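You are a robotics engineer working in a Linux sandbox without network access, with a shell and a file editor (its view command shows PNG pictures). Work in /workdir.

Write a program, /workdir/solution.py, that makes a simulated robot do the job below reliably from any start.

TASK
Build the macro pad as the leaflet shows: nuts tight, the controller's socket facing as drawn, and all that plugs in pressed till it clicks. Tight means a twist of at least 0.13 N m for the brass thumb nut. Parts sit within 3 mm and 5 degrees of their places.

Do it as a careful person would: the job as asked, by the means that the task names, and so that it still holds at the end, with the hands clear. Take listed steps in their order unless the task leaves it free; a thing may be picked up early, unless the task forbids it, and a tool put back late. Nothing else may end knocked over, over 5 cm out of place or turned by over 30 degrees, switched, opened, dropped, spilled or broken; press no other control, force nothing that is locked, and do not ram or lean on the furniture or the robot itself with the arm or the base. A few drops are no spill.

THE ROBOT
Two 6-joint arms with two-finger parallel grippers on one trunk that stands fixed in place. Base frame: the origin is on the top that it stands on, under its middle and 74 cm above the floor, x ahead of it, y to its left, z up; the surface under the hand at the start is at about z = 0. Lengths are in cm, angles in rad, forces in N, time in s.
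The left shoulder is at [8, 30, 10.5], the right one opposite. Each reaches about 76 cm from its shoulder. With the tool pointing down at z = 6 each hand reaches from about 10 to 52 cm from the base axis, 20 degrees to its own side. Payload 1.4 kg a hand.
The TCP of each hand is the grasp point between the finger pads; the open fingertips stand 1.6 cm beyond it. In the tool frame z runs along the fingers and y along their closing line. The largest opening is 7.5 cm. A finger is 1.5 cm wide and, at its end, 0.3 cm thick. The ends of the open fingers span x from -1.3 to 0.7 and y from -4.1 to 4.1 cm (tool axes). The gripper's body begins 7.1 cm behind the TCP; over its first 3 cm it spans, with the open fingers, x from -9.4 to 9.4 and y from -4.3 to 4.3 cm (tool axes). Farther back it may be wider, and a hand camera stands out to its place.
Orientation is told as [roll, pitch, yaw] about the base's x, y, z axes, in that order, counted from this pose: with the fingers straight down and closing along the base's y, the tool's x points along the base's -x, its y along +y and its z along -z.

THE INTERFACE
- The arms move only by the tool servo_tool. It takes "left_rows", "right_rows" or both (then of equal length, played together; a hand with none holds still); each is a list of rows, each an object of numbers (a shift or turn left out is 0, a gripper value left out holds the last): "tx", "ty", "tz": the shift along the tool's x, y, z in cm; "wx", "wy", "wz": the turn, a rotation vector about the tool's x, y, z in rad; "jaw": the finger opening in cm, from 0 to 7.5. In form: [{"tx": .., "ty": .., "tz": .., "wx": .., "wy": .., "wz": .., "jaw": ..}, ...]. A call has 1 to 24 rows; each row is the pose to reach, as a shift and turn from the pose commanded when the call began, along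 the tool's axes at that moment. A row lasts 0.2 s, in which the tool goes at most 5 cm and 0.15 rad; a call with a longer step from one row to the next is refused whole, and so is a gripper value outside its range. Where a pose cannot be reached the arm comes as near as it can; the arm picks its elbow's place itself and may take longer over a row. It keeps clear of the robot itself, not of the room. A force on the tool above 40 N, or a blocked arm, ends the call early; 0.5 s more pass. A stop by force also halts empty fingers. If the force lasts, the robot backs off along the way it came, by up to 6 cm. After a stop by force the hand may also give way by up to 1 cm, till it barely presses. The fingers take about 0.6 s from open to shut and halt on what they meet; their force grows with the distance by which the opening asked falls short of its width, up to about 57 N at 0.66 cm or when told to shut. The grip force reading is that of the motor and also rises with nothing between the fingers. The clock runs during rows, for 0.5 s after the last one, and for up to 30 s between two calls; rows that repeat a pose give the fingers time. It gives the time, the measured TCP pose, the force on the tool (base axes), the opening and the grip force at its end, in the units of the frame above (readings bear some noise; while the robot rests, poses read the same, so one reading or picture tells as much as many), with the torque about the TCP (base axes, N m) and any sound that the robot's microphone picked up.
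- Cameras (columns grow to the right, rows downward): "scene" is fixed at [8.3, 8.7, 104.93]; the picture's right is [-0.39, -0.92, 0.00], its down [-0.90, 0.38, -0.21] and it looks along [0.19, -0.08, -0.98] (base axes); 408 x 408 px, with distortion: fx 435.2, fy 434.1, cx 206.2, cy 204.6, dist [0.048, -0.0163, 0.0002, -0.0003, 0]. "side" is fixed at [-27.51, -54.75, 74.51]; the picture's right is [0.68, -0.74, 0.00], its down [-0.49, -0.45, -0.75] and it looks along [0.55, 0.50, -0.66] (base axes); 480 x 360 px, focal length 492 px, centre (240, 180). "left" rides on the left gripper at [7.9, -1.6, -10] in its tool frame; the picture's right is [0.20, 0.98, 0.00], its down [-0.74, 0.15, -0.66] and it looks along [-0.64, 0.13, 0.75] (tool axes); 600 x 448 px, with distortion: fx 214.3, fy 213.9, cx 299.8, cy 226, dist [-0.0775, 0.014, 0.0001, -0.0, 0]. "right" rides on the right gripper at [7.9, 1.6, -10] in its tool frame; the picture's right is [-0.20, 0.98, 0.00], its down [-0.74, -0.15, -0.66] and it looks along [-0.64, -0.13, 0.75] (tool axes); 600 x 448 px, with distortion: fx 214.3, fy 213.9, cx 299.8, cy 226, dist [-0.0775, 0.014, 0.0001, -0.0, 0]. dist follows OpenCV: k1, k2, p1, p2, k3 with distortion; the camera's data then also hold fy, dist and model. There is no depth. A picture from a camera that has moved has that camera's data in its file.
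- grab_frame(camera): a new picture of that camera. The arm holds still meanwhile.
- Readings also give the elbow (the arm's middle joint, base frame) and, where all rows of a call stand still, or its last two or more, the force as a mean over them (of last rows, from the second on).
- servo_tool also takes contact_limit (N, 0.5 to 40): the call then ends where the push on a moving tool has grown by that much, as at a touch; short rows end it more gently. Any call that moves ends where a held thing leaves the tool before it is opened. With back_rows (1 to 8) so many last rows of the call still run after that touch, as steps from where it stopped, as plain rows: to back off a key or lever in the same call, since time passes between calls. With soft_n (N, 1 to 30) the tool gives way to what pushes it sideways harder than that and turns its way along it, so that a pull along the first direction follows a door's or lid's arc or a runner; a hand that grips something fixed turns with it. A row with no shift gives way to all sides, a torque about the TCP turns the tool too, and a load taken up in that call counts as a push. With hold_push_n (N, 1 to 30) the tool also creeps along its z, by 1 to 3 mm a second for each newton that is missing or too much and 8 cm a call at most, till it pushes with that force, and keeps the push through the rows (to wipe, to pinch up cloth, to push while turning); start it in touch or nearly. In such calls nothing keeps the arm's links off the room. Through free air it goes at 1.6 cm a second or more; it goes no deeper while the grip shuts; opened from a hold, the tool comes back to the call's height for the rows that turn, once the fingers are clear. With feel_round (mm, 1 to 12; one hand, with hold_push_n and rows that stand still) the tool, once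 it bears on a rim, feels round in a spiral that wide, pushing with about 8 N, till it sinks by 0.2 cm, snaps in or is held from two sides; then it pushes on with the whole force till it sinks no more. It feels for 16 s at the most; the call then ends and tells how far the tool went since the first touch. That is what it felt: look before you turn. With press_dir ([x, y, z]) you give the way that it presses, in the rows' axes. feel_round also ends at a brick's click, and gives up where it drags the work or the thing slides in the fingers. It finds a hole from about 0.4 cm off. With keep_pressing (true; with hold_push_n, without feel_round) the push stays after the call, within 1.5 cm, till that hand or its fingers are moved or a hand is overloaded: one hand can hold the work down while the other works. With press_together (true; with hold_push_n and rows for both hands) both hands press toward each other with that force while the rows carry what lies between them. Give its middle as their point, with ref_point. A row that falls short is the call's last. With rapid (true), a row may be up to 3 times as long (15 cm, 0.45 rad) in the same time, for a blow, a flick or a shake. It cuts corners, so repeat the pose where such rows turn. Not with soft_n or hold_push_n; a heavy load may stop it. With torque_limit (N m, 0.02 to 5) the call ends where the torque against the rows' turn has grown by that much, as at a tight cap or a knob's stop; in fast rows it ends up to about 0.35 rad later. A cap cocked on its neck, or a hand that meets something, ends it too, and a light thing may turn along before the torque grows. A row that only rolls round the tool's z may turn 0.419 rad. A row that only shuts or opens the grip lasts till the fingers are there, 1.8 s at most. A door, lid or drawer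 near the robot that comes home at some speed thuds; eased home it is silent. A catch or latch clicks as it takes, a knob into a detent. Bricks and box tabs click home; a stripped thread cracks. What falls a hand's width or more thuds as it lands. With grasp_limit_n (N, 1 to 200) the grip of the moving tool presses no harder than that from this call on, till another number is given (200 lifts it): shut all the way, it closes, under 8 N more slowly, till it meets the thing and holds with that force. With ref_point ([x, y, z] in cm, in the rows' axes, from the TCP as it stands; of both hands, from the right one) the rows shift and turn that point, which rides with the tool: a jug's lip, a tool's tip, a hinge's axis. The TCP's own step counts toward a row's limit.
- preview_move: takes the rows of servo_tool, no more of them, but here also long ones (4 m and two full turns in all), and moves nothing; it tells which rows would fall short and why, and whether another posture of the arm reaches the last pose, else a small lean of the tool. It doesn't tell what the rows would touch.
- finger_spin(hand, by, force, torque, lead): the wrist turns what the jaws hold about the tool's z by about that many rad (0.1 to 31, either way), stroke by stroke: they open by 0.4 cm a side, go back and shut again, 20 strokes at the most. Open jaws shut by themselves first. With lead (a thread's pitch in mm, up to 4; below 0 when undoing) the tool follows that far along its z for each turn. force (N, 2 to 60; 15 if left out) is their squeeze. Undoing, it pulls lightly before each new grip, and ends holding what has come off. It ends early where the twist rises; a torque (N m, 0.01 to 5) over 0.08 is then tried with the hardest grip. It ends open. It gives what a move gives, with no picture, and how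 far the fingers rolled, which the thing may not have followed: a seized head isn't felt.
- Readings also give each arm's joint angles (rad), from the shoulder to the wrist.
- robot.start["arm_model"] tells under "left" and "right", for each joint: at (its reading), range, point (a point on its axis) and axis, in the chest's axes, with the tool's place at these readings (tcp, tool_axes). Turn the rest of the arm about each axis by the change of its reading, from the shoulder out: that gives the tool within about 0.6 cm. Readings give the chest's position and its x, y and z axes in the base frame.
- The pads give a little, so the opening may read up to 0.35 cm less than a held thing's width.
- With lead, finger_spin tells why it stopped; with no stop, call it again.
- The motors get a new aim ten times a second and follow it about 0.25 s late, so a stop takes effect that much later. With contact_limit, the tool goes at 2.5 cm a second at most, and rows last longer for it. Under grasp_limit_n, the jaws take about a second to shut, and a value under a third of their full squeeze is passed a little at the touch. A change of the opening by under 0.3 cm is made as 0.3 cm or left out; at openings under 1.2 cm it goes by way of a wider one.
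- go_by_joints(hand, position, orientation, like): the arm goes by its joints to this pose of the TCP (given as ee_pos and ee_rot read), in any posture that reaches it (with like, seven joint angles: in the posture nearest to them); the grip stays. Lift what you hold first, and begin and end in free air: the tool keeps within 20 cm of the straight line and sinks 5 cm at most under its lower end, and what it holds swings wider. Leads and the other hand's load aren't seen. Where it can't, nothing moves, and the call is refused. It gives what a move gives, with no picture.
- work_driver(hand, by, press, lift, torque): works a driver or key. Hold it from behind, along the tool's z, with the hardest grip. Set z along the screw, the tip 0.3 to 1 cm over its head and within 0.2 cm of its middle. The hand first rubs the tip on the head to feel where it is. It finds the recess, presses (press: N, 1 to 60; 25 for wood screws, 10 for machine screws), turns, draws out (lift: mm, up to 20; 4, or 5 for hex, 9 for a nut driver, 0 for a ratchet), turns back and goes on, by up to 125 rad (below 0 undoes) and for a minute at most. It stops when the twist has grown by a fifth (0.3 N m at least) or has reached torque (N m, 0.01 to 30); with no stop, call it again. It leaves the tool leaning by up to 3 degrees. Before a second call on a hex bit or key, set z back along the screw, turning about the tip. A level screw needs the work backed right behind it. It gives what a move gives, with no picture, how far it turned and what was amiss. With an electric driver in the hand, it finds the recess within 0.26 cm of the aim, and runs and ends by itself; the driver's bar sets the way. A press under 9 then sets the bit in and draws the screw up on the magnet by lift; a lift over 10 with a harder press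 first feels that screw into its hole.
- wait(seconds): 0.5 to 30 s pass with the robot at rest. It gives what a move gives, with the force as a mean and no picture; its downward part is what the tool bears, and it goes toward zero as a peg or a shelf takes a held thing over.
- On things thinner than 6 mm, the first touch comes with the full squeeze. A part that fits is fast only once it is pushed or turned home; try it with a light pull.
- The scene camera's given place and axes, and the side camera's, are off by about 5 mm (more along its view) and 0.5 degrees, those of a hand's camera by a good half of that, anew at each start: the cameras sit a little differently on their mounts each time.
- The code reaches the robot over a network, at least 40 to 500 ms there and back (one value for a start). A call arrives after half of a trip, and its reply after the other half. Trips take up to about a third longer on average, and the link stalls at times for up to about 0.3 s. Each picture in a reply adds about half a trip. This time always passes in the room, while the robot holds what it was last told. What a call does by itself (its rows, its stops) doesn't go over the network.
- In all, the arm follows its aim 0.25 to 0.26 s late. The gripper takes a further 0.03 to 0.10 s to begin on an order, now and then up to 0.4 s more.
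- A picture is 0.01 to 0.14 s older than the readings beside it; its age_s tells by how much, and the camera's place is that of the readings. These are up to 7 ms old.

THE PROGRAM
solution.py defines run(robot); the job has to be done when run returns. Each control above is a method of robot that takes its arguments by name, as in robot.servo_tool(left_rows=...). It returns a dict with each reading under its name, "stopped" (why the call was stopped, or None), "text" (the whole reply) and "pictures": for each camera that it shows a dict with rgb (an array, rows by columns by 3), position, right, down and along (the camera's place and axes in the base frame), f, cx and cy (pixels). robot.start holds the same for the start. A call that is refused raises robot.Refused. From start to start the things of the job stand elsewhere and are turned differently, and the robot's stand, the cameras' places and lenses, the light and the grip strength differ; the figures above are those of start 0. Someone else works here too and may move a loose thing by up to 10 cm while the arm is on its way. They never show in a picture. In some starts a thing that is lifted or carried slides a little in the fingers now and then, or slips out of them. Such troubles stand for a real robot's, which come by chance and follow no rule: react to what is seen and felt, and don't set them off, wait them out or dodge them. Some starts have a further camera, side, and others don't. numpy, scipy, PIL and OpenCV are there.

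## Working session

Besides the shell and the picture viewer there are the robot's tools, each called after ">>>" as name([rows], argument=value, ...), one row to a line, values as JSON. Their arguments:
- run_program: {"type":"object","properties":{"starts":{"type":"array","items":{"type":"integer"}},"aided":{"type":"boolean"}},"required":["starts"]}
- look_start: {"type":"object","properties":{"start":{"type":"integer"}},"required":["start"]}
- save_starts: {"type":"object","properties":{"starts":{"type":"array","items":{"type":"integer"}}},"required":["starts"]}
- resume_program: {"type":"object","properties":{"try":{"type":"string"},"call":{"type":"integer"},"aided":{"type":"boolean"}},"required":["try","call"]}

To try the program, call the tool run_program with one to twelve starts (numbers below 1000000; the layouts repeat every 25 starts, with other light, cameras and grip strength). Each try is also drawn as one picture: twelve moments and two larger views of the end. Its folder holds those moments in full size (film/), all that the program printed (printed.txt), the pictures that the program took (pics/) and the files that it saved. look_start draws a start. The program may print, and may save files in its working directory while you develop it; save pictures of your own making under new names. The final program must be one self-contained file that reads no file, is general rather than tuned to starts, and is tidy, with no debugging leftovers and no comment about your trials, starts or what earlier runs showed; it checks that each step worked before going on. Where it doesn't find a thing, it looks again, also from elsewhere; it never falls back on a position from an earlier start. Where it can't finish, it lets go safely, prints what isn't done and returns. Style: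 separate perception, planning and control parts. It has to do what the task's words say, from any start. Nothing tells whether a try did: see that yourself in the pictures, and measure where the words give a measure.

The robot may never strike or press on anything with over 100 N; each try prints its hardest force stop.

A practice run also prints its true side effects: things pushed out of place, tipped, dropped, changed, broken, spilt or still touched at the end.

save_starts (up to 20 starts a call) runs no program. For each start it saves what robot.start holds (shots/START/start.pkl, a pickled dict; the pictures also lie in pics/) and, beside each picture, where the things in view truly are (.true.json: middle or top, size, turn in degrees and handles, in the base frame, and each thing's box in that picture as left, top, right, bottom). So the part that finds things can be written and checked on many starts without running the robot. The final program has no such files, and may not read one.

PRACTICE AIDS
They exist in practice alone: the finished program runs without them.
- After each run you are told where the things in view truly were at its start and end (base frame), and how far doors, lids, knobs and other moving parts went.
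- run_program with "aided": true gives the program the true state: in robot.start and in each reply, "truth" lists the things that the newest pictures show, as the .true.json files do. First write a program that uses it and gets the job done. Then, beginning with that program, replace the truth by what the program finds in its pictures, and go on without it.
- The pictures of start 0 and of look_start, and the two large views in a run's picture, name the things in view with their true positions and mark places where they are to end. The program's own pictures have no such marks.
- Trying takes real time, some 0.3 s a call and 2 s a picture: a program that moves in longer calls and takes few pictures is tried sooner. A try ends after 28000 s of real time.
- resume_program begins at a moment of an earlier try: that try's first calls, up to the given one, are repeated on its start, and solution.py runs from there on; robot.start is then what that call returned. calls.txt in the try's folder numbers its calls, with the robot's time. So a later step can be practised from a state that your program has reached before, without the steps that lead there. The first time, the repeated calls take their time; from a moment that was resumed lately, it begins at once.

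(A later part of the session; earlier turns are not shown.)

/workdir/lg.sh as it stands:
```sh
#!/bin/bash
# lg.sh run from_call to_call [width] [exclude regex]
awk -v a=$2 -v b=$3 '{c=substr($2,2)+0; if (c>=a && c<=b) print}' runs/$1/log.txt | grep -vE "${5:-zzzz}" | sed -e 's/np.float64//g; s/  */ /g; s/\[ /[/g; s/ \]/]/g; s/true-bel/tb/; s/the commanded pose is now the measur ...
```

View /workdir/v/a.png

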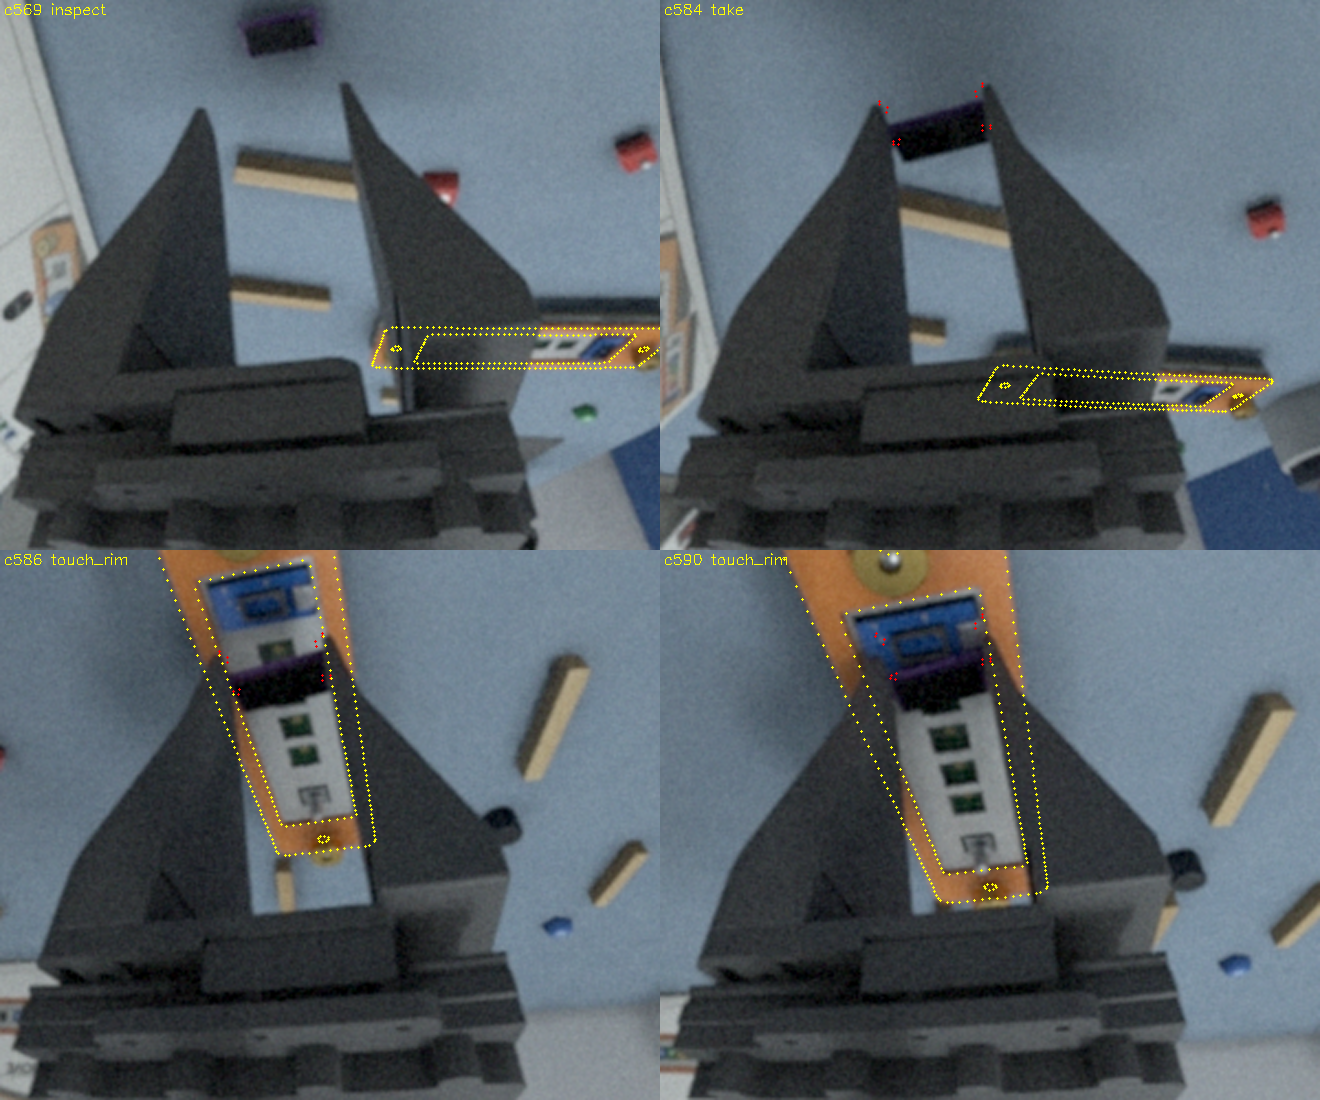

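```bash
cd /workdir; cat src/33_parts.py src/40_scene.py
```

```text
# ================================================================ perception: small parts

BLOB_HEIGHT = 0.75
ON_TABLE = np.array([0.5, 0.5, 0.03, 0.005, 0.005, 0.3])      # how far a part on the table may be from a first guess
IN_HAND = np.array([0.2, 0.2, 0.03, 0.001, 0.001, 0.001])     # the same in the fingers, which square it up

PAINT_WEIGHTS = np.array([0.3, 1.5, 2.0])                    # hue counts most, since shadows and glare change the brightness

Find = collections.namedtuple("Find", "part score frame")


def find_blobs(view, shade):
    """The places of the patches of a shade that are about as large as a small part."""
    low, high = np.array(SHADES[shade], np.float32).T
    mask = cv2.inRange(view.tones, low - TONE_BLUR / 2, high + TONE_BLUR / 2) & (255 * (view.clearance > 2)).astype(np.uint8)
    _, _, stats, middles = cv2.connectedComponentsWithStats(cv2.morphologyEx(mask, cv2.MORPH_CLOSE, np.ones((5, 5))))
    places = view.on_plane(middles[1:], BLOB_HEIGHT)
    scales = view.lens.focal[0] / carry(inverse(view.camera), places)[:, 2]
    areas, spans = stats[1:, 4] / scales ** 2, stats[1:, 2:4].max(1) / scales
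    return places[(areas > 0.35) & (stats[1:, 4] > 8) & (spans < 6.5) & (view.sharpness(places) > 3)]


def closest_views(views, place, count):
    """The views that show a small place best."""
    ring = place + disc(1.2, 0)[::3]
    worth = np.array([view.sharpness(place) * (view.camera[2, 3] / norm(view.camera[:3, 3] - place))
                      * view.shows(view.project(ring), 3).mean() ** 2 for view in views])
    return [views[i] for i in np.argsort(-worth)[:count] if worth[i] > max(1.0, 0.55 * worth.max())]


def resemblance(view, part, frame):
    """How well a drawing of the part's colour at this pose matches the view: 1 at best."""
    pixels = view.project(carry(frame, part.corners))
    corner = np.floor(pixels.min(0)) - 4
    width, height = np.minimum(np.ceil(pixels.max(0)) + 5 - corner, 200).astype(int)
    drawing = np.zeros((3 * height, 3 * width), np.uint8)
    for solid, value in [(part.corners, 255)] + [(solid, 0) for solid in part.trim]:
        fill_hull(drawing, 3 * (view.project(carry(frame, solid)) - corner) + 1, value)
    drawn = cv2.GaussianBlur(cv2.resize(drawing, (width, height), interpolation=cv2.INTER_AREA) / 255, (0, 0), 1.0)
    window = np.stack(np.meshgrid(np.arange(width), np.arange(height)), -1) + corner
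    shown, rgb = view.shows(window, 2), sample(view.rgb, window)
    drawn, tone = drawn[shown], tones(rgb[shown])
    own = likeness(tone, part.shades[0]) * drawn
    if own.sum() < 1:
        return 0.0
    tint = (tone - NEUTRAL) * ([1, 0, 0] if part is KNOB else [0, 1, 2])
    usual = own @ tint / own.sum()
    seen = np.clip(tint @ usual / (usual @ usual), 0, 1)
    for shade in part.shades[1:]:
        seen = np.maximum(seen, drawn * likeness(tone, shade))
    return (1 - ((seen - drawn) ** 2).sum() / (drawn ** 2).sum()) * min(1.0, own.sum() / drawn.sum() / part.share)


def fit_part(views, part, place):
    """The pose on the table near a place at which a part best matches the views."""
    fits = []
    for yaw in np.arange(0, math.pi / max(part.turns // 2, 1), 0.53) if part.turns else [0]:
        fit = Fit(views, part, flat_pose(*place[:2], 0, yaw), ON_TABLE, (8, 5, 4, 3, 2))
        for turned in (fit.frame, fit.frame @ HALF_TURN) if part.turns == 1 else (fit.frame,):
            looks = np.mean(sorted(resemblance(view, part, turned) for view in views)[-2:])
            fits.append((0.75 * looks + 0.25 * fit.agreeing / max(fit.shown, 20), levelled(turned, 0)))
    return Find(part, *max(fits, key=lambda fit: fit[0]))


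class Patch:
    """The piece of a view round a small part, to which paintings of the part are compared."""

    def __init__(self, view, shade, place):
        pixels = view.project(place + disc(2.1, -0.3, 0.5))
        self.view, self.corner = view, np.floor(pixels.min(0))
        self.size = np.minimum(np.ceil(pixels.max(0)) - self.corner, 160).astype(int)
        window = np.stack(np.meshgrid(*map(np.arange, self.size)), -1) + self.corner
        rgb, self.shown = sample(view.rgb, window), view.shows(window, 2)
        self.tones = tones(rgb)
        own, bare = likeness(self.tones, shade) * self.shown + 1e-6, table_like(self.tones) * self.shown + 1e-6
        own *= np.linalg.norm(self.tones[..., 1:], axis=-1) ** 4
        own, bare = (np.tensordot(weights, rgb, 2) / weights.sum() for weights in (own, bare))
        self.paints = np.array([bare, own, [0.25 * bare[0]] * 3, [1.5 * bare[0]] * 3], np.float32)
        self.weights = PAINT_WEIGHTS / max(norm(tones(own)[1:]), 0.3)
        self.blank = self.misfit(self.paints[0])

    def misfit(self, painting):
        square = (((self.tones - tones(painting)) * self.weights) ** 2).sum(-1)[self.shown]
        return (square / (square + 1)).sum()

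    def gain(self, thing, frame):
        """How much better the thing at this pose explains the patch than bare table does, in square cm."""
        to_camera = inverse(self.view.camera) @ frame @ thing.lie
        canvas = np.zeros((3 * self.size[1], 3 * self.size[0]), np.uint8)
        for solid, paint in thing.solids[::1 if inverse(to_camera)[2, 3] > 0.6 else -1]:
            fill_hull(canvas, 3 * (self.view.lens.project(carry(to_camera, solid)) - self.corner) + 1, paint)
        painting = cv2.GaussianBlur(cv2.resize(self.paints[canvas], tuple(self.size), interpolation=cv2.INTER_AREA), (0, 0), 1.0)
        return (self.blank - self.misfit(painting)) * (to_camera[2, 3] / self.view.lens.focal[0]) ** 2


def fit_stance(patches, thing, place):
    """The pose on the table near a place at which a painting of a thing best matches the patches, with its gain."""
    def climb(gain, spot, strides):
        for stride in strides:
            for _ in range(4):
                tries = [spot + way * stride * axis for axis in np.eye(3) for way in (1, -1)]
                better, there = max(((worth(other), other) for other in tries), key=lambda pair: pair[0])
                if better <= gain:
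                    break
                gain, spot = better, there
        return gain, spot

    def worth(spot):
        return np.mean([patch.gain(thing, flat_pose(spot[0], spot[1], 0, 0.7 * spot[2])) for patch in patches])

    starts = [np.r_[place[:2], yaw / 0.7] for yaw in np.arange(0, 2 * math.pi / thing.turns, math.pi / 6)]
    rough = sorted((climb(worth(spot), spot, (0.3,)) for spot in starts), key=lambda pair: -pair[0])
    gain, spot = max((climb(*pair, (0.15, 0.07, 0.03)) for pair in rough[:3]), key=lambda pair: pair[0])
    return gain, flat_pose(spot[0], spot[1], 0, 0.7 * spot[2])


def find_toppled(views, part, place):
    """How a part lies at a place if it has toppled there; None if it has not."""
    patches = [Patch(view, part.shades[0], place) for view in views]
    upright = max(fit_stance(patches, other, place)[0] for other in PARTS if other.solids and other.shades == part.shades)
    gain, frame, form = max(((*fit_stance(patches, form, place), form) for form in part.toppled), key=lambda fit: fit[0])
    return Find(form, 0.8, frame) if gain > max(0.4, upright * (1.1 if part is DISPLAY else 0.92)) else None


def find_parts(views, shades, allowed, unsteady):
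    """For each patch of these shades in an allowed place, the part that it is most like; unsteady parts may have toppled."""
    finds = []
    for shade in shades:
        places = np.vstack([find_blobs(view, shade) for view in views])
        places = places[allowed(places[:, 0], places[:, 1])]
        while len(places):
            close = np.linalg.norm(places[:, None] - places, axis=-1) < 1.0
            place = np.median(places[close[close.sum(1).argmax()]], 0)
            places = places[np.linalg.norm(places - place, axis=1) > 1.6]
            near = closest_views(views, place, 3)
            if near:
                fits = [fit_part(near, part, place) for part in PARTS if shade in part.shades]
                finds.append(max(fits, key=lambda find: find.score))
                finds += filter(None, (find_toppled(near, part, place) for part in unsteady if shade == part.shades[0]))
    kept = []
    for find in sorted(finds, key=lambda find: (find.part in PARTS, -find.score)):
        if find.score > find.part.least and all(distance(find.frame, other.frame) > 1.4 for other in kept):
            kept.append(find)
    return kept


def in_hand(view, thing, guess):
    """The pose of a thing in the fingers; None if the view does not show it well."""
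    if thing in LAYERS:
        fit = Sighting(view, thing, guess, 0.3)
        if fit.good:
            return fit.frame
        lengthwise = (inverse(fit.frame) @ guess)[0, 3]      # with both ends hidden, the view can't tell this
        return fit.frame @ shifted(x=lengthwise) if fit.agreeing >= max(45, 0.6 * fit.shown) else None
    fit = Fit([view], thing, guess, IN_HAND, (5, 3, 2, 2))
    if fit.agreeing < 0.3 * fit.shown:      # it may have slid along the pads
        guesses = [shifted(*slide * view.hand[:3, 0]) @ guess for slide in (-0.8, -0.4, 0.4, 0.8)]
        fit = max((Fit([view], thing, slid, IN_HAND, (5, 3, 2, 2)) for slid in guesses), key=lambda fit: fit.agreeing)
    return fit.frame if fit.agreeing >= max(7, 0.65 * fit.shown) else None


# ================================================================ perception: the whole table

ON_PAD = np.array([0.2, 0.2, 0.05, 0.003, 0.003, 0.01])      # how far the pad may be from where it was last seen


def table_end(views):
    """The y at which the table ends on the right, as far as the right hand has seen it."""
    grid = Grid(1.0, (0, 48), (-110, -28))
    rgb, worth = mosaic([view for view in views if view.body.side == "right"], grid, 0.0)
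    seen = worth > 0.8
    share = (table_like(tones(rgb)) & seen).sum(0) / np.maximum(seen.sum(0), 8)
    bare = np.convolve(share, np.ones(3) / 3, "same") < 0.15
    return float(grid.y[0, np.nonzero(bare[:-1])[0].max(initial=0)] + 2)


def lies_at(frame, place):
    """Whether a plate seen at this pose lies flat at that place."""
    gap = twist_of(inverse(place) @ frame)
    return norm(gap[:2]) < 0.4 and gap[2] < 0.3 and norm(gap[3:]) < 0.04


class Scene:
    """All that the views have told about the table."""

    def __init__(self, bodies):
        self.atlas = Atlas(bodies)
        self.views = []              # those that tell where the table is bare
        self.marks = {}              # plate: Landmark, for the plates that lie open to view
        self.finds = []              # what looks like loose small parts
        self.last_seen = {}          # thing: pose, for things that are lost
        self.unsteady = set()        # parts that may have toppled
        self.refuted = collections.defaultdict(list)      # plate: poses at which a close look did not show it
        self.top = None              # the pad's highest layer so far
        self.pad_in_top = None       # the pad's frame, whose origin is the middle of its foot, in that layer's
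        self.table_end = -40.0       # y of the table's right edge; other furniture stands beyond it
        self.kit_end = 40.0          # y beyond which things belong to another job
        self.leaflets = np.array([(47.0, y) for y in range(-100, 60, 2)])      # points along the leaflets' feet

    @property
    def pad(self):
        return levelled(self.marks[self.top].frame @ self.pad_in_top, 0)

    def in_kit(self, x, y, slack=0.0):
        return (x > -3) & (x < 62) & (y > self.table_end) & (y < self.kit_end + slack)

    def calibrate(self, views):
        """Finds the arms' errors and the plates in the views of a first survey."""
        self.views, self.atlas.views = list(views), list(views)
        for body in self.atlas.bodies:
            body.mount = shifted(*camera_shift([view for view in views if view.body is body])) @ body.mount
        for view in views:
            view.update()
            view.mask_robot()
        self.atlas.settle_ties(tie_points(views))
        self.table_end = table_end(views)
        for _ in range(2):
            for plate in (TOP_FRAME, SWITCH_PLATE, BOARD, SPACER, CORK, BASE):
                if plate not in self.marks or not self.marks[plate].sightings:
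                    self.marks.pop(plate, None)
                    self.find_plate(plate, views)
                if plate is TOP_FRAME and plate in self.marks:
                    self.kit_end = self.marks[plate].frame[1, 3] + 14
            for plate, mark in self.marks.items():
                sightings = [Sighting(view, plate, mark.frame, 0.3) for view in best_views(views, mark.frame, 12)]
                mark.sightings = [sighting for sighting in sightings if sighting.good]
            self.atlas.settle(4)
        self.take_stock(views)

    def take_stock(self, views):
        """Finds the small parts and the leaflets in the views of a whole survey."""
        self.views, self.finds = list(views), []
        grid = Grid(1.0, (43, 64), (self.table_end + 2, 50))
        points = grid.points(0.3)
        blocked = (~self.vacant(points) & (self.heights(points, 1.0) == 0)).astype(np.uint8)
        blocked = cv2.morphologyEx(blocked, cv2.MORPH_CLOSE, np.ones((3, 3)))
        blocked = cv2.dilate(cv2.erode(blocked, np.ones((9, 17))), np.ones((9, 15)))
        blocked[-1] = 1
        self.leaflets = np.c_[grid.x[blocked.argmax(0), 0] - 1.0, grid.y[0]]
        self.find_parts(PARTS, views)

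    def find_plate(self, plate, views, slack=0.0):
        known = [(other, mark.frame) for other, mark in self.marks.items()]
        frame = find_plate(views, plate, lambda x, y: self.in_kit(x, y, slack) & (x < 54), known, self.refuted[plate],
                           plate in self.last_seen)
        if frame is not None:
            self.note(plate, turned_like(plate, frame, self.last_seen[plate]) if plate in self.last_seen else frame)

    def find_parts(self, parts, views, near=None):
        def allowed(x, y):
            printed = x > np.interp(y, *self.leaflets.T[::-1]) + 4      # on a leaflet
            return ~printed & self.in_kit(x, y, 10) & (near is None or np.hypot(x - near[0, 3], y - near[1, 3]) < 14)

        for view in views:
            self.mask_pad(view)
        shades = sorted({part.shades[0] for part in parts} | ({"black"} if DISPLAY in parts else set()))
        fresh = find_parts(views, shades, allowed, [part for part in parts if part.toppled and part in self.unsteady])
        self.finds = fresh + [old for old in self.finds if all(distance(old.frame, new.frame) > 1.4 for new in fresh)]

    def search(self, thing, views, near):
        """Looks for a lost thing in these views, near a place or everywhere."""
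        if thing in LAYERS:
            self.find_plate(thing, views, 10.0)
        else:
            self.find_parts((thing,), views, near)

    def note(self, plate, frame):
        """Takes a plate as a landmark from now on."""
        heights = (plate.thickness,) if plate is BASE else (plate.thickness, STICK_TOP + plate.thickness)
        self.marks[plate] = Landmark(frame, (LAYER_TOP[plate],) if plate is self.top else heights)
        self.atlas.landmarks.append(self.marks[plate])

    def note_top(self, plate, frame, pad):
        """Takes a plate as the pad's highest layer."""
        self.marks.pop(self.top, None)
        self.top, self.pad_in_top = plate, inverse(levelled(frame, LAYER_TOP[plate])) @ pad
        self.note(plate, frame)

    def note_laid(self, plate, frame, pad, view):
        """Takes a plate as the pad's highest layer if the view shows it at this pose; False if it does not."""
        sighting = Sighting(view, plate, frame, 0.3)
        if not sighting.good or not lies_at(sighting.frame, frame):
            return False
        seen = levelled(sighting.frame, frame[2, 3])
        self.note_top(plate, seen, blend(pad, seen @ inverse(frame) @ pad, 0.5))
        return True

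    def expect(self, thing, frame):
        """Notes that a thing has been put at this pose; one that may topple has to be looked at again."""
        self.last_seen[thing.whole] = frame
        if thing in LAYERS:
            self.note(thing, frame)
        elif not thing.whole.toppled:
            self.finds.append(Find(thing, 1.0, frame))

    def lose(self, thing, frame):
        """Forgets that a thing is at this pose."""
        self.last_seen[thing.whole] = frame
        self.marks.pop(thing, None)
        self.finds = [find for find in self.finds if find.part.whole is not thing.whole or distance(find.frame, frame) > 1.4]

    def finds_of(self, part):
        """What looks like a part, upright or toppled, the likeliest first."""
        return sorted((find for find in self.finds if find.part.whole is part), key=lambda find: -find.score)

    def sure_finds(self, part):
        """The likeliest of those, as many as the kit has of the part."""
        return self.finds_of(part)[:2 if part is NUT else 1]

    def whereabouts(self, thing):
        """A thing's pose; None if it is not known."""
        if thing in LAYERS:
            return self.marks[thing].frame if thing in self.marks else None
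        return next((find.frame for find in self.finds_of(thing)), None)

    def hindrance(self, thing):
        """What has to be moved before a thing can be taken: a plate that lies on it, or its own toppled form; or None."""
        if thing in LAYERS:
            return self.lying_on(thing)
        form = self.finds_of(thing)[0].part
        return None if form is thing else form

    def confirm(self, thing, frame, view):
        """A thing's pose as a close view shows it; None if it is not where it was thought to be."""
        if thing in LAYERS:
            sighting = Sighting(view, thing, frame, 0.3)
            if sighting.good and (thing.turns > 1 or facing([view], thing, sighting.frame) > -0.15):
                return sighting.frame
            self.refuted[thing].append(frame)
            self.lose(thing, frame)
            return None
        self.lose(thing, frame)
        self.unsteady |= {thing} & {DISPLAY}
        self.find_parts((thing.whole,), [view], frame)
        upright = thing in PARTS
        near = [turned_like(thing, find.frame, frame) for find in self.finds_of(thing.whole) if (find.part in PARTS) == upright]
        weights = np.repeat([1, 4 if upright else 2], 3)
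        return next((seen for seen in near if norm(twist_of(inverse(frame) @ seen) * weights) < 1.0), None)

    def add(self, view):
        """Takes in a new view."""
        self.views.append(view)
        self.atlas.views.append(view)
        for plate, mark in self.marks.items():
            if best_views([view], mark.frame, 1):
                sighting = Sighting(view, plate, mark.frame, 0.2)
                if sighting.good:
                    mark.sightings.append(sighting)
        self.atlas.settle(1)
        for old in self.atlas.views[-20:-1]:
            old.forget()
        for old in self.atlas.views[:-20]:
            old.retire()

    def pad_in(self, view):
        """The pad's frame as a view shows it, and whether it shows that well; None if the pad is not where it was."""
        frame = self.marks[self.top].frame
        fit = Fit([view], self.top, frame, ON_PAD, (6, 4, 3, 2, 2))
        if fit.refuted:
            self.lose(self.top, frame)
            return None, False
        if fit.good and norm(twist_of(inverse(frame) @ fit.frame) * [1, 1, 0, 0, 0, 8]) > 0.3:
            self.note(self.top, fit.frame)
        return levelled(fit.frame, fit.frame[2, 3]) @ self.pad_in_top, fit.good

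    def mask_pad(self, view):
        if self.top in self.marks:
            view.mask_solid(carry(self.pad, np.vstack([slab(HALF_LENGTH + 0.2, HALF_WIDTH + 0.2, 0, LAYER_TOP[self.top]),
                                                       slab(POST_U + 1, 1.5, PAD_TOP)])))

    def things(self):
        """Each thing whose pose is known, with that pose."""
        return ([(plate, mark.frame) for plate, mark in self.marks.items()]
                + [(find.part, find.frame) for part in PARTS for find in self.sure_finds(part)])

    def heights(self, points, margin, but=()):
        """How high the known things, but for these, reach within a margin of these points."""
        tops = np.zeros(points.shape[:-1])
        for thing, frame in self.things():
            if thing not in but:
                inside, above = over(thing, frame, points, margin)
                if inside.any():
                    tops = np.maximum(tops, inside * (self._pad_heights(points, margin) if thing is self.top else
                                                      points[..., 2] - above + thing.relief(carry(inverse(frame), points), margin)))
        return tops

    def _pad_heights(self, points, margin):
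        local = carry(inverse(self.pad), points)
        tops = [LAYER_TOP[plate] + plate.relief(local, margin) for plate in LAYERS[:LAYERS.index(self.top) + 1]]
        return np.max(tops + [PAD_TOP * (np.abs(local[..., 1]) < 1.8 + margin) * (self.top is TOP_FRAME)], 0)

    def lying_on(self, plate):
        """The loose plate that lies on this one, if there is any."""
        points = carry(self.marks[plate].frame, [(u, v, 0) for u in np.linspace(-9.8, 9.8, 21) for v in (-2.6, 0, 2.6)])
        for other, mark in self.marks.items():
            inside, above = over(other, mark.frame, points, 0.0)
            if other not in (plate, self.top) and inside.any() and np.median(above[inside]) < 0:
                return other
        return None

    def vacant(self, points):
        """Whether some view sees bare table through each of these points."""
        return np.any([view.ground_at(points) == BARE for view in self.views], 0)

    def occupied(self, points, thing, frame):
        """Whether some view sees something through each of these points that is not this thing."""
        seen = np.zeros(points.shape[:-1], bool)
        levels = np.linspace(0, frame[2, 3] + thing.relief(np.zeros(3), 20.0), 4)
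        for view in self.views:
            eye = view.camera[:3, 3]
            own = [over(thing, frame, eye + (points - eye) * (level - eye[2]) / (points[..., 2:] - eye[2]), 0.3)[0] for level in levels]
            seen |= (view.ground_at(points) == TAKEN) & ~np.any(own, 0)
        return seen
```

```bash
cd /workdir; for d in runs/05[5-9]* runs/062*; do grep -H "slipped" $d/log.txt 2>/dev/null | cut -c6-170; done | head -70
```

```text
059_start40/log.txt: 207.5 c129 TROUBLE the spacer has slipped ['thread', 'look_past', 'travel', 'follow', 'play']
059_start43/log.txt: 292.1 c190 TROUBLE the top frame has slipped ['lay', 'lower', 'thread', 'nudge', 'play']
059_start44/log.txt: 190.0 c100 TROUBLE the spacer has slipped ['lower', 'fetch', 'take', 'follow', 'play']
059_start47/log.txt: 279.9 c158 TROUBLE the top frame has slipped ['thread', 'look_past', 'travel', 'follow', 'play']
059_start47/log.txt:1223.4 c701 TROUBLE the blue switch has slipped ['insert', 'touch_rim', 'travel', 'follow', 'play']
059_start51/log.txt: 803.9 c515 TROUBLE the yellow switch has slipped ['insert', 'fetch', 'take', 'follow', 'play']
059_start51/log.txt: 964.3 c654 TROUBLE the green keycap has slipped ['put_aside', 'put_down', 'travel', 'follow', 'play']
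062_start53/log.txt: 111.6 c50 TROUBLE the base has slipped ['set_up_base', 'put_aside', 'take', 'follow', 'play']
062_start53/log.txt: 168.9 c93 TROUBLE the cork sheet has slipped ['thread', 'look_past', 'travel', 'follow', 'play']
062_start53/log.txt:1068.0 c691 TROUBLE the yellow switch has slipped ['insert', 'touch_rim', 'travel', 'follow', 'play']
062_start64/log.txt: 236.2 c168 TROUBLE the top frame has slipped ['lay', 'lower', 'thread', 'follow', 'play']
062_start64/log.txt:2353.1 c1501 TROUBLE the red switch has slipped ['insert', 'touch_rim', 'travel', 'follow', 'play']
062_start65/log.txt: 254.0 c150 TROUBLE the spacer has slipped ['thread', 'look_past', 'travel', 'follow', 'play']
062_start65/log.txt: 939.9 c522 TROUBLE the controller has slipped ['insert', 'touch_rim', 'travel', 'follow', 'play']
062_start65/log.txt:1086.1 c619 TROUBLE the display has slipped ['put_aside', 'put_down', 'settle', 'follow', 'play']
062_start68/log.txt: 344.8 c212 TROUBLE the top frame has slipped ['lay', 'lower', 'thread', 'nudge', 'play']
062_start70/log.txt: 274.0 c188 TROUBLE the top frame has slipped ['thread', 'look_past', 'travel', 'follow', 'play']
062_start72/log.txt: 312.0 c204 TROUBLE the top frame has slipped ['thread', 'look_past', 'travel', 'follow', 'play']
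062_start72/log.txt: 352.6 c231 TROUBLE the top frame has slipped ['lay', 'lower', 'thread', 'follow', 'play']
062_start75/log.txt: 109.2 c49 TROUBLE the base has slipped ['set_up_base', 'put_aside', 'take', 'follow', 'play']
```

```bash
cd /workdir; ./lg.sh 062_start64 150 218 220; echo; grep -n "=====" runs/062_start68/log.txt | head
```

```text
 215.3 c150 laid True 237/241 [-0.21 0.02 0.1 -0.1 -0.07 -0.14] tb [-0.11 -0.07 0.07] dy0 tilt0
 215.3 c150 ===== 6 lay the top frame (real 420 s, cpu 23)
 215.3 c150 take top frame [39.66 15.54 1.5] y90 t0.1 left cost 0.2 yaw 180 at [0. 0. 0.91] pitch 0 fit=True touch=False
 219.9 c152 confirm [0.02 0.02 0. -0.2 -0. 0.2] tb [-0.04 -0.06 0.05] dy-0 tilt0 []
 230.9 c165 in hand ok 192/195 [-0.07 0.03 -0.01 0.11 -0.12 0.06] tb [0.04 -0.06 -0.04] dy-0 tilt1
 230.9 c165 taken w5.55 gf14.1 F[0.9, 0.0, -1.3] held [-0.14 -0.03 0.11 0.11 0.12 -0.06] tb [0.03 -0.05 -0.05] dy-0 tilt1
 234.3 c167 in hand ok 193/195 [-0. -0.01 -0. -0.03 -0.01 0.01] tb [0.14 -0. 0.07] dy0 tilt1
 234.3 c167 pad 153/155 good=True [-0.06 0.04 -0.08 -0.02]
 236.2 c168 ! ['stopped in row 6 (left hand): the held thing left the tool; ']
 236.2 c168 TROUBLE the top frame has slipped ['lay', 'lower', 'thread', 'follow', 'play']
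 236.2 c168 held [22. -2. 4.59] y8 t0.3 tb [0.3 -4. -3.14] dy1 tilt25 w4.54 gf0.0 F[0.4, -0.8, -0.1]
 238.3 c171 search top frame 1 views: [22.31 -6.09 1.38] y8 t24.1 tb [0. 0.03 0.05] dy1 tilt25
 238.3 c171 SHOVE top frame [22.31 -6.09 1.38] y8 t24.1 0.0 right [array([21.7 , -1.83, 3.61]), array([22.3 , -6.03, 3.61])] [0.76 -5.35 -0.]
 251.4 c175 confirm [-0.03 -0.01 -0.07 -0.76 -1.22 0.76] tb [0.04 0.02 0.12] dy0 tilt25 []
 262.1 c181 shoved tb [0.3 -2.57 -1.05] dy-0 tilt0
 262.1 c181 search top frame 1 views: [22.48 -8.65 0.31] y8 t0.1 tb [0.12 0.05 0.04] dy-0 tilt0
 262.1 c181 SHOVE top frame [22.48 -8.65 0.31] y8 t0.1 0.0 right [array([22.22, -6.87, 2.38])] [0.77 -5.34 -0.]
 265.6 c183 confirm [0.06 0.02 -0.12 -1.61 -0.62 0.06] tb [0.06 0.02 0.16] dy-0 tilt0 []
 275.0 c189 shoved tb [-0.08 -0.75 0.04] dy-1 tilt0
 275.0 c189 search top frame 1 views: [22.26 -9.46 0.33] y7 t0.1 tb [0.14 0.06 0.02] dy0 tilt0
 275.0 c189 take top frame [22.26 -9.46 0.33] y7 t0.1 right cost 0.6 yaw 0 at [0. 0. 1.23] pitch 0 fit=True touch=True
 277.7 c191 confirm [0.18 0.09 -0.04 -0.57 -0.15 -0.14] tb [-0.02 -0.05 0.05] dy1 tilt0 []
 289.9 c205 in hand ok 186/190 [0.1 -0. -0.02 -0.7 0.15 0.1] tb [0.13 0.11 -0.11] dy-0 tilt1
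 289.9 c205 taken w5.53 gf11.9 F[-0.1, 0.7, -0.2] held [-0.17 -0. -0.11 0.7 0.15 -0.1] tb [0.13 0.11 -0.1] dy-0 tilt1
 291.5 c207 in hand ok 186/189 [0. 0.02 -0.01 -0.05 0.03 -0.12] tb [0.05 0.02 0.01] dy1 tilt1
 291.5 c207 pad 159/187 good=True [0.11 -0.01 -0.09 -0.09]
 300.5 c211 wiggle [0.17 -0.01 -0.04 0.38 -0.28 -0.03] w5.53 gf12.3 F[-0.4, -1.2, 4.0]
 305.9 c212 wiggle [-0.04 0.04 -0.61 -0.31 0.61 -0.04] w5.53 gf12.0 F[0.4, 0.8, 0.0]
 306.9 c214 in hand ok 184/189 [0.01 -0.01 -0.03 0.88 -0.09 0.05] tb [0.06 0.02 0.04] dy1 tilt1
 306.9 c214 thread True (0, 0) [-0.01 -0.02 0.56 -1.01 0.35 -0.09] w5.53 gf12.6 F[-0.3, -0.9, 0.1]
 310.0 c218 laid True 217/223 [-0.14 -0.06 0.1 -0.94 0.01 -0.16] tb [-0.06 -0.01 0.09] dy1 tilt0
 310.0 c218 ===== 7 look for the small parts (real 597 s, cpu 31)

1:   0.0 c0 ===== 0 look round (real 0 s, cpu 0)
6:  65.9 c36 ===== 1 set up the base (real 125 s, cpu 17)
7:  65.9 c36 ===== 2 lay the cork sheet (real 137 s, cpu 20)
19: 124.6 c66 ===== 3 lay the circuit board (real 198 s, cpu 21)
31: 156.3 c88 ===== 4 lay the spacer (real 239 s, cpu 22)
41: 189.1 c115 ===== 5 lay the switch plate (real 300 s, cpu 23)
61: 260.3 c163 ===== 6 lay the top frame (real 492 s, cpu 24)
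```

```bash
cd /workdir; ./lg.sh 062_start68 163 300 220; ./lg.sh 059_start43 170 192 200
```

```text
 260.3 c163 laid True 203/237 [0.08 -0.12 0.08 -0.69 0.13 0.01] tb [-0.17 -0.18 0.14] dy-0 tilt0
 260.3 c163 ===== 6 lay the top frame (real 492 s, cpu 24)
 260.3 c163 take top frame [42.46 16. 1.01] y86 t14.3 left cost 3.0 yaw 180 at [0. 0.17 0.53] pitch 14 fit=True touch=True
 264.1 c165 confirm [0.03 0.02 -0.04 -0.32 0.29 0.1] tb [0.01 -0.13 -0.03] dy-0 tilt14 []
 277.3 c179 in hand ok 199/200 [-0.08 0.03 0.01 -0.49 0.13 0.04] tb [-0.02 -0.1 -0.] dy-0 tilt15
 277.3 c179 taken w5.4 gf14.3 F[-0.7, 0.0, -0.6] held [-0.08 -0.07 -0.13 -0.49 -0.13 -0.01] tb [-0.02 -0.1 -0.] dy-0 tilt15
 280.5 c181 in hand ok 199/200 [-0. -0. -0.01 0.28 -0.03 0.08] tb [-0.01 -0.1 0.01] dy-0 tilt3
 280.5 c181 pad 180/192 good=True [0.01 0.01 -0.16 0.]
 290.6 c185 wiggle [-0. 0.04 -0.15 0.16 0.32 -180.01] w5.4 gf13.8 F[3.4, -4.2, 2.0]
 296.1 c186 wiggle [-0.03 0.05 -0.18 -0.81 -0.81 180.] w5.4 gf14.7 F[-0.6, 1.1, 0.2]
 297.1 c187 thread False (0, 0) [-0.03 -0.05 3.02 -0.52 0.46 -0.01] w5.4 gf14.1 F[-0.5, 2.4, -1.8]
 298.9 c189 in hand ok 200/201 [-0. 0.01 0.02 0.52 -0.13 -0.11] tb [-0.12 -0.16 0.15] dy1 tilt3
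 298.9 c189 pad 183/187 good=True [-0.11 0.05 -0.21 0.08]
 309.3 c194 wiggle [-0.03 0.03 -0.16 1.12 0.39 -179.7] w5.4 gf13.1 F[1.8, -1.8, 0.9]
 314.7 c195 wiggle [-0.06 0.05 -0.15 1.67 0.71 -179.76] w5.4 gf13.5 F[-0.9, 1.1, -0.4]
 315.8 c196 thread False (0, 0) [0.22 -0.11 3.06 -0.36 0.72 0.36] w5.4 gf13.3 F[-1.9, 3.0, -1.8]
 317.6 c198 in hand ok 202/202 [0. 0. -0.01 0.56 0.17 -0.01] tb [-0.11 -0.14 0.04] dy1 tilt2
 317.6 c198 pad 180/187 good=True [-0.07 0.08 -0.14 0.]
 327.2 c202 wiggle [0.57 0.09 -0.09 1.58 1.29 -179.96] w5.37 gf12.9 F[0.0, -1.1, 1.9]
 332.6 c203 wiggle [-0.01 0.07 -0.1 1.15 1.33 -179.85] w5.37 gf11.9 F[-0.3, 1.1, 0.5]
 333.7 c204 thread False (0.2, 0) [0.05 -0.12 3.06 -0.75 0.56 0.16] w5.37 gf12.7 F[0.8, -3.9, -0.1]
 335.4 c206 in hand ok 198/201 [-0. 0. -0.01 1.17 0.6 0.05] tb [-0.11 -0.08 -0.06] dy0 tilt1
 335.4 c206 pad 182/189 good=True [-0.03 0.01 -0.11 0.02]
 344.8 c212 ! ['stopped in row 10 (left hand): the held thing left the tool; ']
 344.8 c212 TROUBLE the top frame has slipped ['lay', 'lower', 'thread', 'nudge', 'play']
 344.8 c212 held [27.12 -10.31 3.22] y90 t0.8 tb [4.27 0.02 -1.87] dy-0 tilt23 w2.43 gf0.0 F[-0.7, -0.1, -0.2]
 347.3 c215 search top frame 1 views: [31.35 -10.26 1.3] y90 t22.3 tb [0.1 -0.04 0.04] dy0 tilt22
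 347.3 c215 SHOVE top frame [31.35 -10.26 1.3] y90 t22.3 0.0 right [array([27.01, -10.25, 3.61]), array([31.01, -10.26, 3.61])] [5.4 -0.02 -0.]
 359.1 c218 confirm [0.07 -0.17 -0.06 -0.35 -0.62 0.86] tb [-0.03 -0.11 0.16] dy-0 tilt22 []
 368.8 c224 shoved tb [1.9 0.06 -0.96] dy0 tilt0
 368.8 c224 search top frame 1 views: [33.28 -10.35 0.38] y90 t0.1 tb [-0.08 0.15 -0.03] dy0 tilt0
 368.8 c224 SHOVE top frame [33.28 -10.35 0.38] y90 t0.1 1.2 right [array([31.48, -10.95, 2.31])] [5.4 -0.02 -0.]
 372.5 c226 confirm [0.15 0.07 -0.06 0.18 -0.19 0.03] tb [-0.01 -0.01 0.03] dy0 tilt0 []
 382.6 c232 shoved tb [-0.08 0.15 -0.03] dy0 tilt0
 382.6 c232 search top frame 1 views: [33.19 -10.2 0.34] y90 t0.1 tb [0.01 0. 0.01] dy0 tilt0
 382.6 c232 SHOVE top frame [33.19 -10.2 0.34] y90 t0.1 1.6 left [array([31.39, -9.38, 2.18])] [5.4 -0.01 0.]
 394.3 c235 confirm [0.12 0.21 -0.12 0.42 -0.03 -0.13] tb [0.23 -0.12 0.12] dy0 tilt0 []
 403.9 c241 shoved tb [0.01 0. 0.01] dy0 tilt0
 403.9 c241 search top frame 1 views: [33.14 -10.08 0.25] y90 t0.5 tb [0.06 -0.12 0.1] dy0 tilt0
 403.9 c241 SHOVE top frame [33.14 -10.08 0.25] y90 t0.5 2.4 right [array([31.34, -10.08, 2.33])] [5.4 -0.02 -0.]
 416.1 c245 confirm [-0.1 -0. 0.06 -0.84 -0.52 0.5] tb [0.06 -0.02 0.04] dy-0 tilt0 []
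 425.9 c251 shoved tb [0.06 -0.12 0.1] dy0 tilt0
 425.9 c251 search top frame 1 views: [33.12 -10.4 0.3] y90 t0.3 tb [0.08 0.2 0.05] dy0 tilt0
 425.9 c251 SHOVE top frame [33.12 -10.4 0.3] y90 t0.3 2.0 right [array([31.31, -11. , 2.25])] [5.4 -0.02 -0.]
 429.9 c253 confirm [0.17 -0.11 0.01 -0.01 -0.43 -0.08] tb [-0.03 0.03 0.04] dy0 tilt0 []
 439.8 c259 shoved tb [0.08 0.2 0.05] dy0 tilt0
 439.8 c259 search top frame 1 views: [33.11 -10.14 0.39] y90 t1.2 tb [0.08 -0.06 -0.04] dy0 tilt0
 439.8 c259 SHOVE top frame [33.11 -10.14 0.39] y90 t1.2 3.2 left [array([31.31, -9.32, 2.28])] [5.4 -0. 0.]
 451.6 c262 confirm [-0.01 -0.01 -0.1 1.55 0.08 -0.15] tb [0.08 -0.05 0.05] dy0 tilt0 []
 461.4 c268 shoved tb [0.08 -0.06 -0.04] dy0 tilt0
 461.4 c268 search top frame 1 views: [33.21 -10.1 0.38] y90 t0.1 tb [-0.01 -0.1 -0.03] dy0 tilt0
 461.4 c268 SHOVE top frame [33.21 -10.1 0.38] y90 t0.1 4.4 right [array([31.41, -10.7 , 2.32])] [5.4 -0.01 0.]
 473.6 c272 confirm [-0.02 0.09 -0.08 0.25 -0.13 0.22] tb [0.08 -0.08 0.05] dy-0 tilt0 []
 483.5 c278 shoved tb [-0.01 -0.1 -0.03] dy0 tilt0
 483.5 c278 search top frame 1 views: [33.13 -10.18 0.39] y90 t1.1 tb [0.07 -0.02 -0.04] dy0 tilt0
 483.5 c278 SHOVE top frame [33.13 -10.18 0.39] y90 t1.1 4.3 right [array([31.33, -10.99, 2.27])] [5.4 -0. 0.]
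 492.3 c281 confirm [-0.02 -0.08 0.04 0.8 0.71 -0.23] tb [-0.01 0. -0.08] dy0 tilt0 []
 502.0 c287 shoved tb [0.07 -0.12 -0.04] dy0 tilt0
 502.0 c287 TROUBLE the top frame could not be taken [  'lay', 'lower', 'fetch']
 502.0 c287 search top frame 1 views: [33.14 -10.18 0.3] y90 t0.3 tb [0.06 -0.12 0.05] dy-0 tilt0
 502.0 c287 SHOVE top frame [33.14 -10.18 0.3] y90 t0.3 4.4 left [array([31.34, -9.57, 2.24])] [5.4 0.01 0.]
 512.7 c290 confirm [0.01 0.08 0.02 0.15 -0.25 -0.19] tb [0.14 -0.12 0.03] dy0 tilt0 []
 522.5 c296 shoved tb [0.06 -0.12 0.05] dy-0 tilt0
 522.5 c296 search top frame 1 views: [33.06 -10.16 0.32] y90 t0.2 tb [0.14 -0.14 0.03] dy0 tilt0
 522.5 c296 SHOVE top frame [33.06 -10.16 0.32] y90 t0.2 5.3 left [array([31.27, -9.15, 2.02])] [5.4 -0.03 -0.]
 526.5 c298 confirm [0.12 -0.25 -0.04 0.09 -0.12 0.35] tb [-0.11 -0.25 0.07] dy-0 tilt0 []
 256.8 c173 wiggle [0.04 -0.01 -0.11 0.57 0.85 -179.88] w5.4 gf14.0 F[0.6, -0.7, 1.8]
 262.2 c174 wiggle [0.06 -0.06 -0.12 -1.03 -1.19 179.96] w5.4 gf12.9 F[-1.9, 4.0, -1.3]
 263.2 c175 thread False (0, 0) [-0.17 0.01 3.02 -0.76 0.66 0.01] w5.4 gf13.5 F[0.1, 1.4, -1.4]
 264.6 c177 in hand ok 202/204 [0. 0.01 0.03 1.15 0.76 -0.06] tb [0.07 0.08 -0.05] dy1 tilt2
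 264.6 c177 pad 179/185 good=True [0.02 0.05 -0.12 -0.05]
 274.1 c181 wiggle [0.33 0.08 -0.04 -1.64 -0.97 179.99] w5.38 gf13.5 F[0.4, -1.8, 0.4]
 279.5 c182 wiggle [0.03 0.06 -0.05 -1.83 -1.15 179.99] w5.38 gf12.2 F[0.7, 1.1, -0.4]
 280.5 c183 thread False (0, 0) [0.21 -0.11 3.05 -0.48 0.64 0.05] w5.38 gf12.6 F[-1.8, 4.6, -2.4]
 281.9 c185 in hand ok 198/203 [-0. 0. 0. 0.92 0.83 -0.01] tb [-0.05 -0.06 0.02] dy-0 tilt1
 281.9 c185 pad 177/183 good=True [-0.09 0.12 -0.14 0.11]
 292.1 c190 ! ['stopped in row 22 (left hand): the held thing left the tool; ']
 292.1 c190 TROUBLE the top frame has slipped ['lay', 'lower', 'thread', 'nudge', 'play']
 292.1 c190 held [26.97 -11.17 3.4] y90 t1.3 tb [3.73 0.57 -1.75] dy4 tilt22 w3.62 gf0.0 F[1.6, -4.2, 0.2]
```

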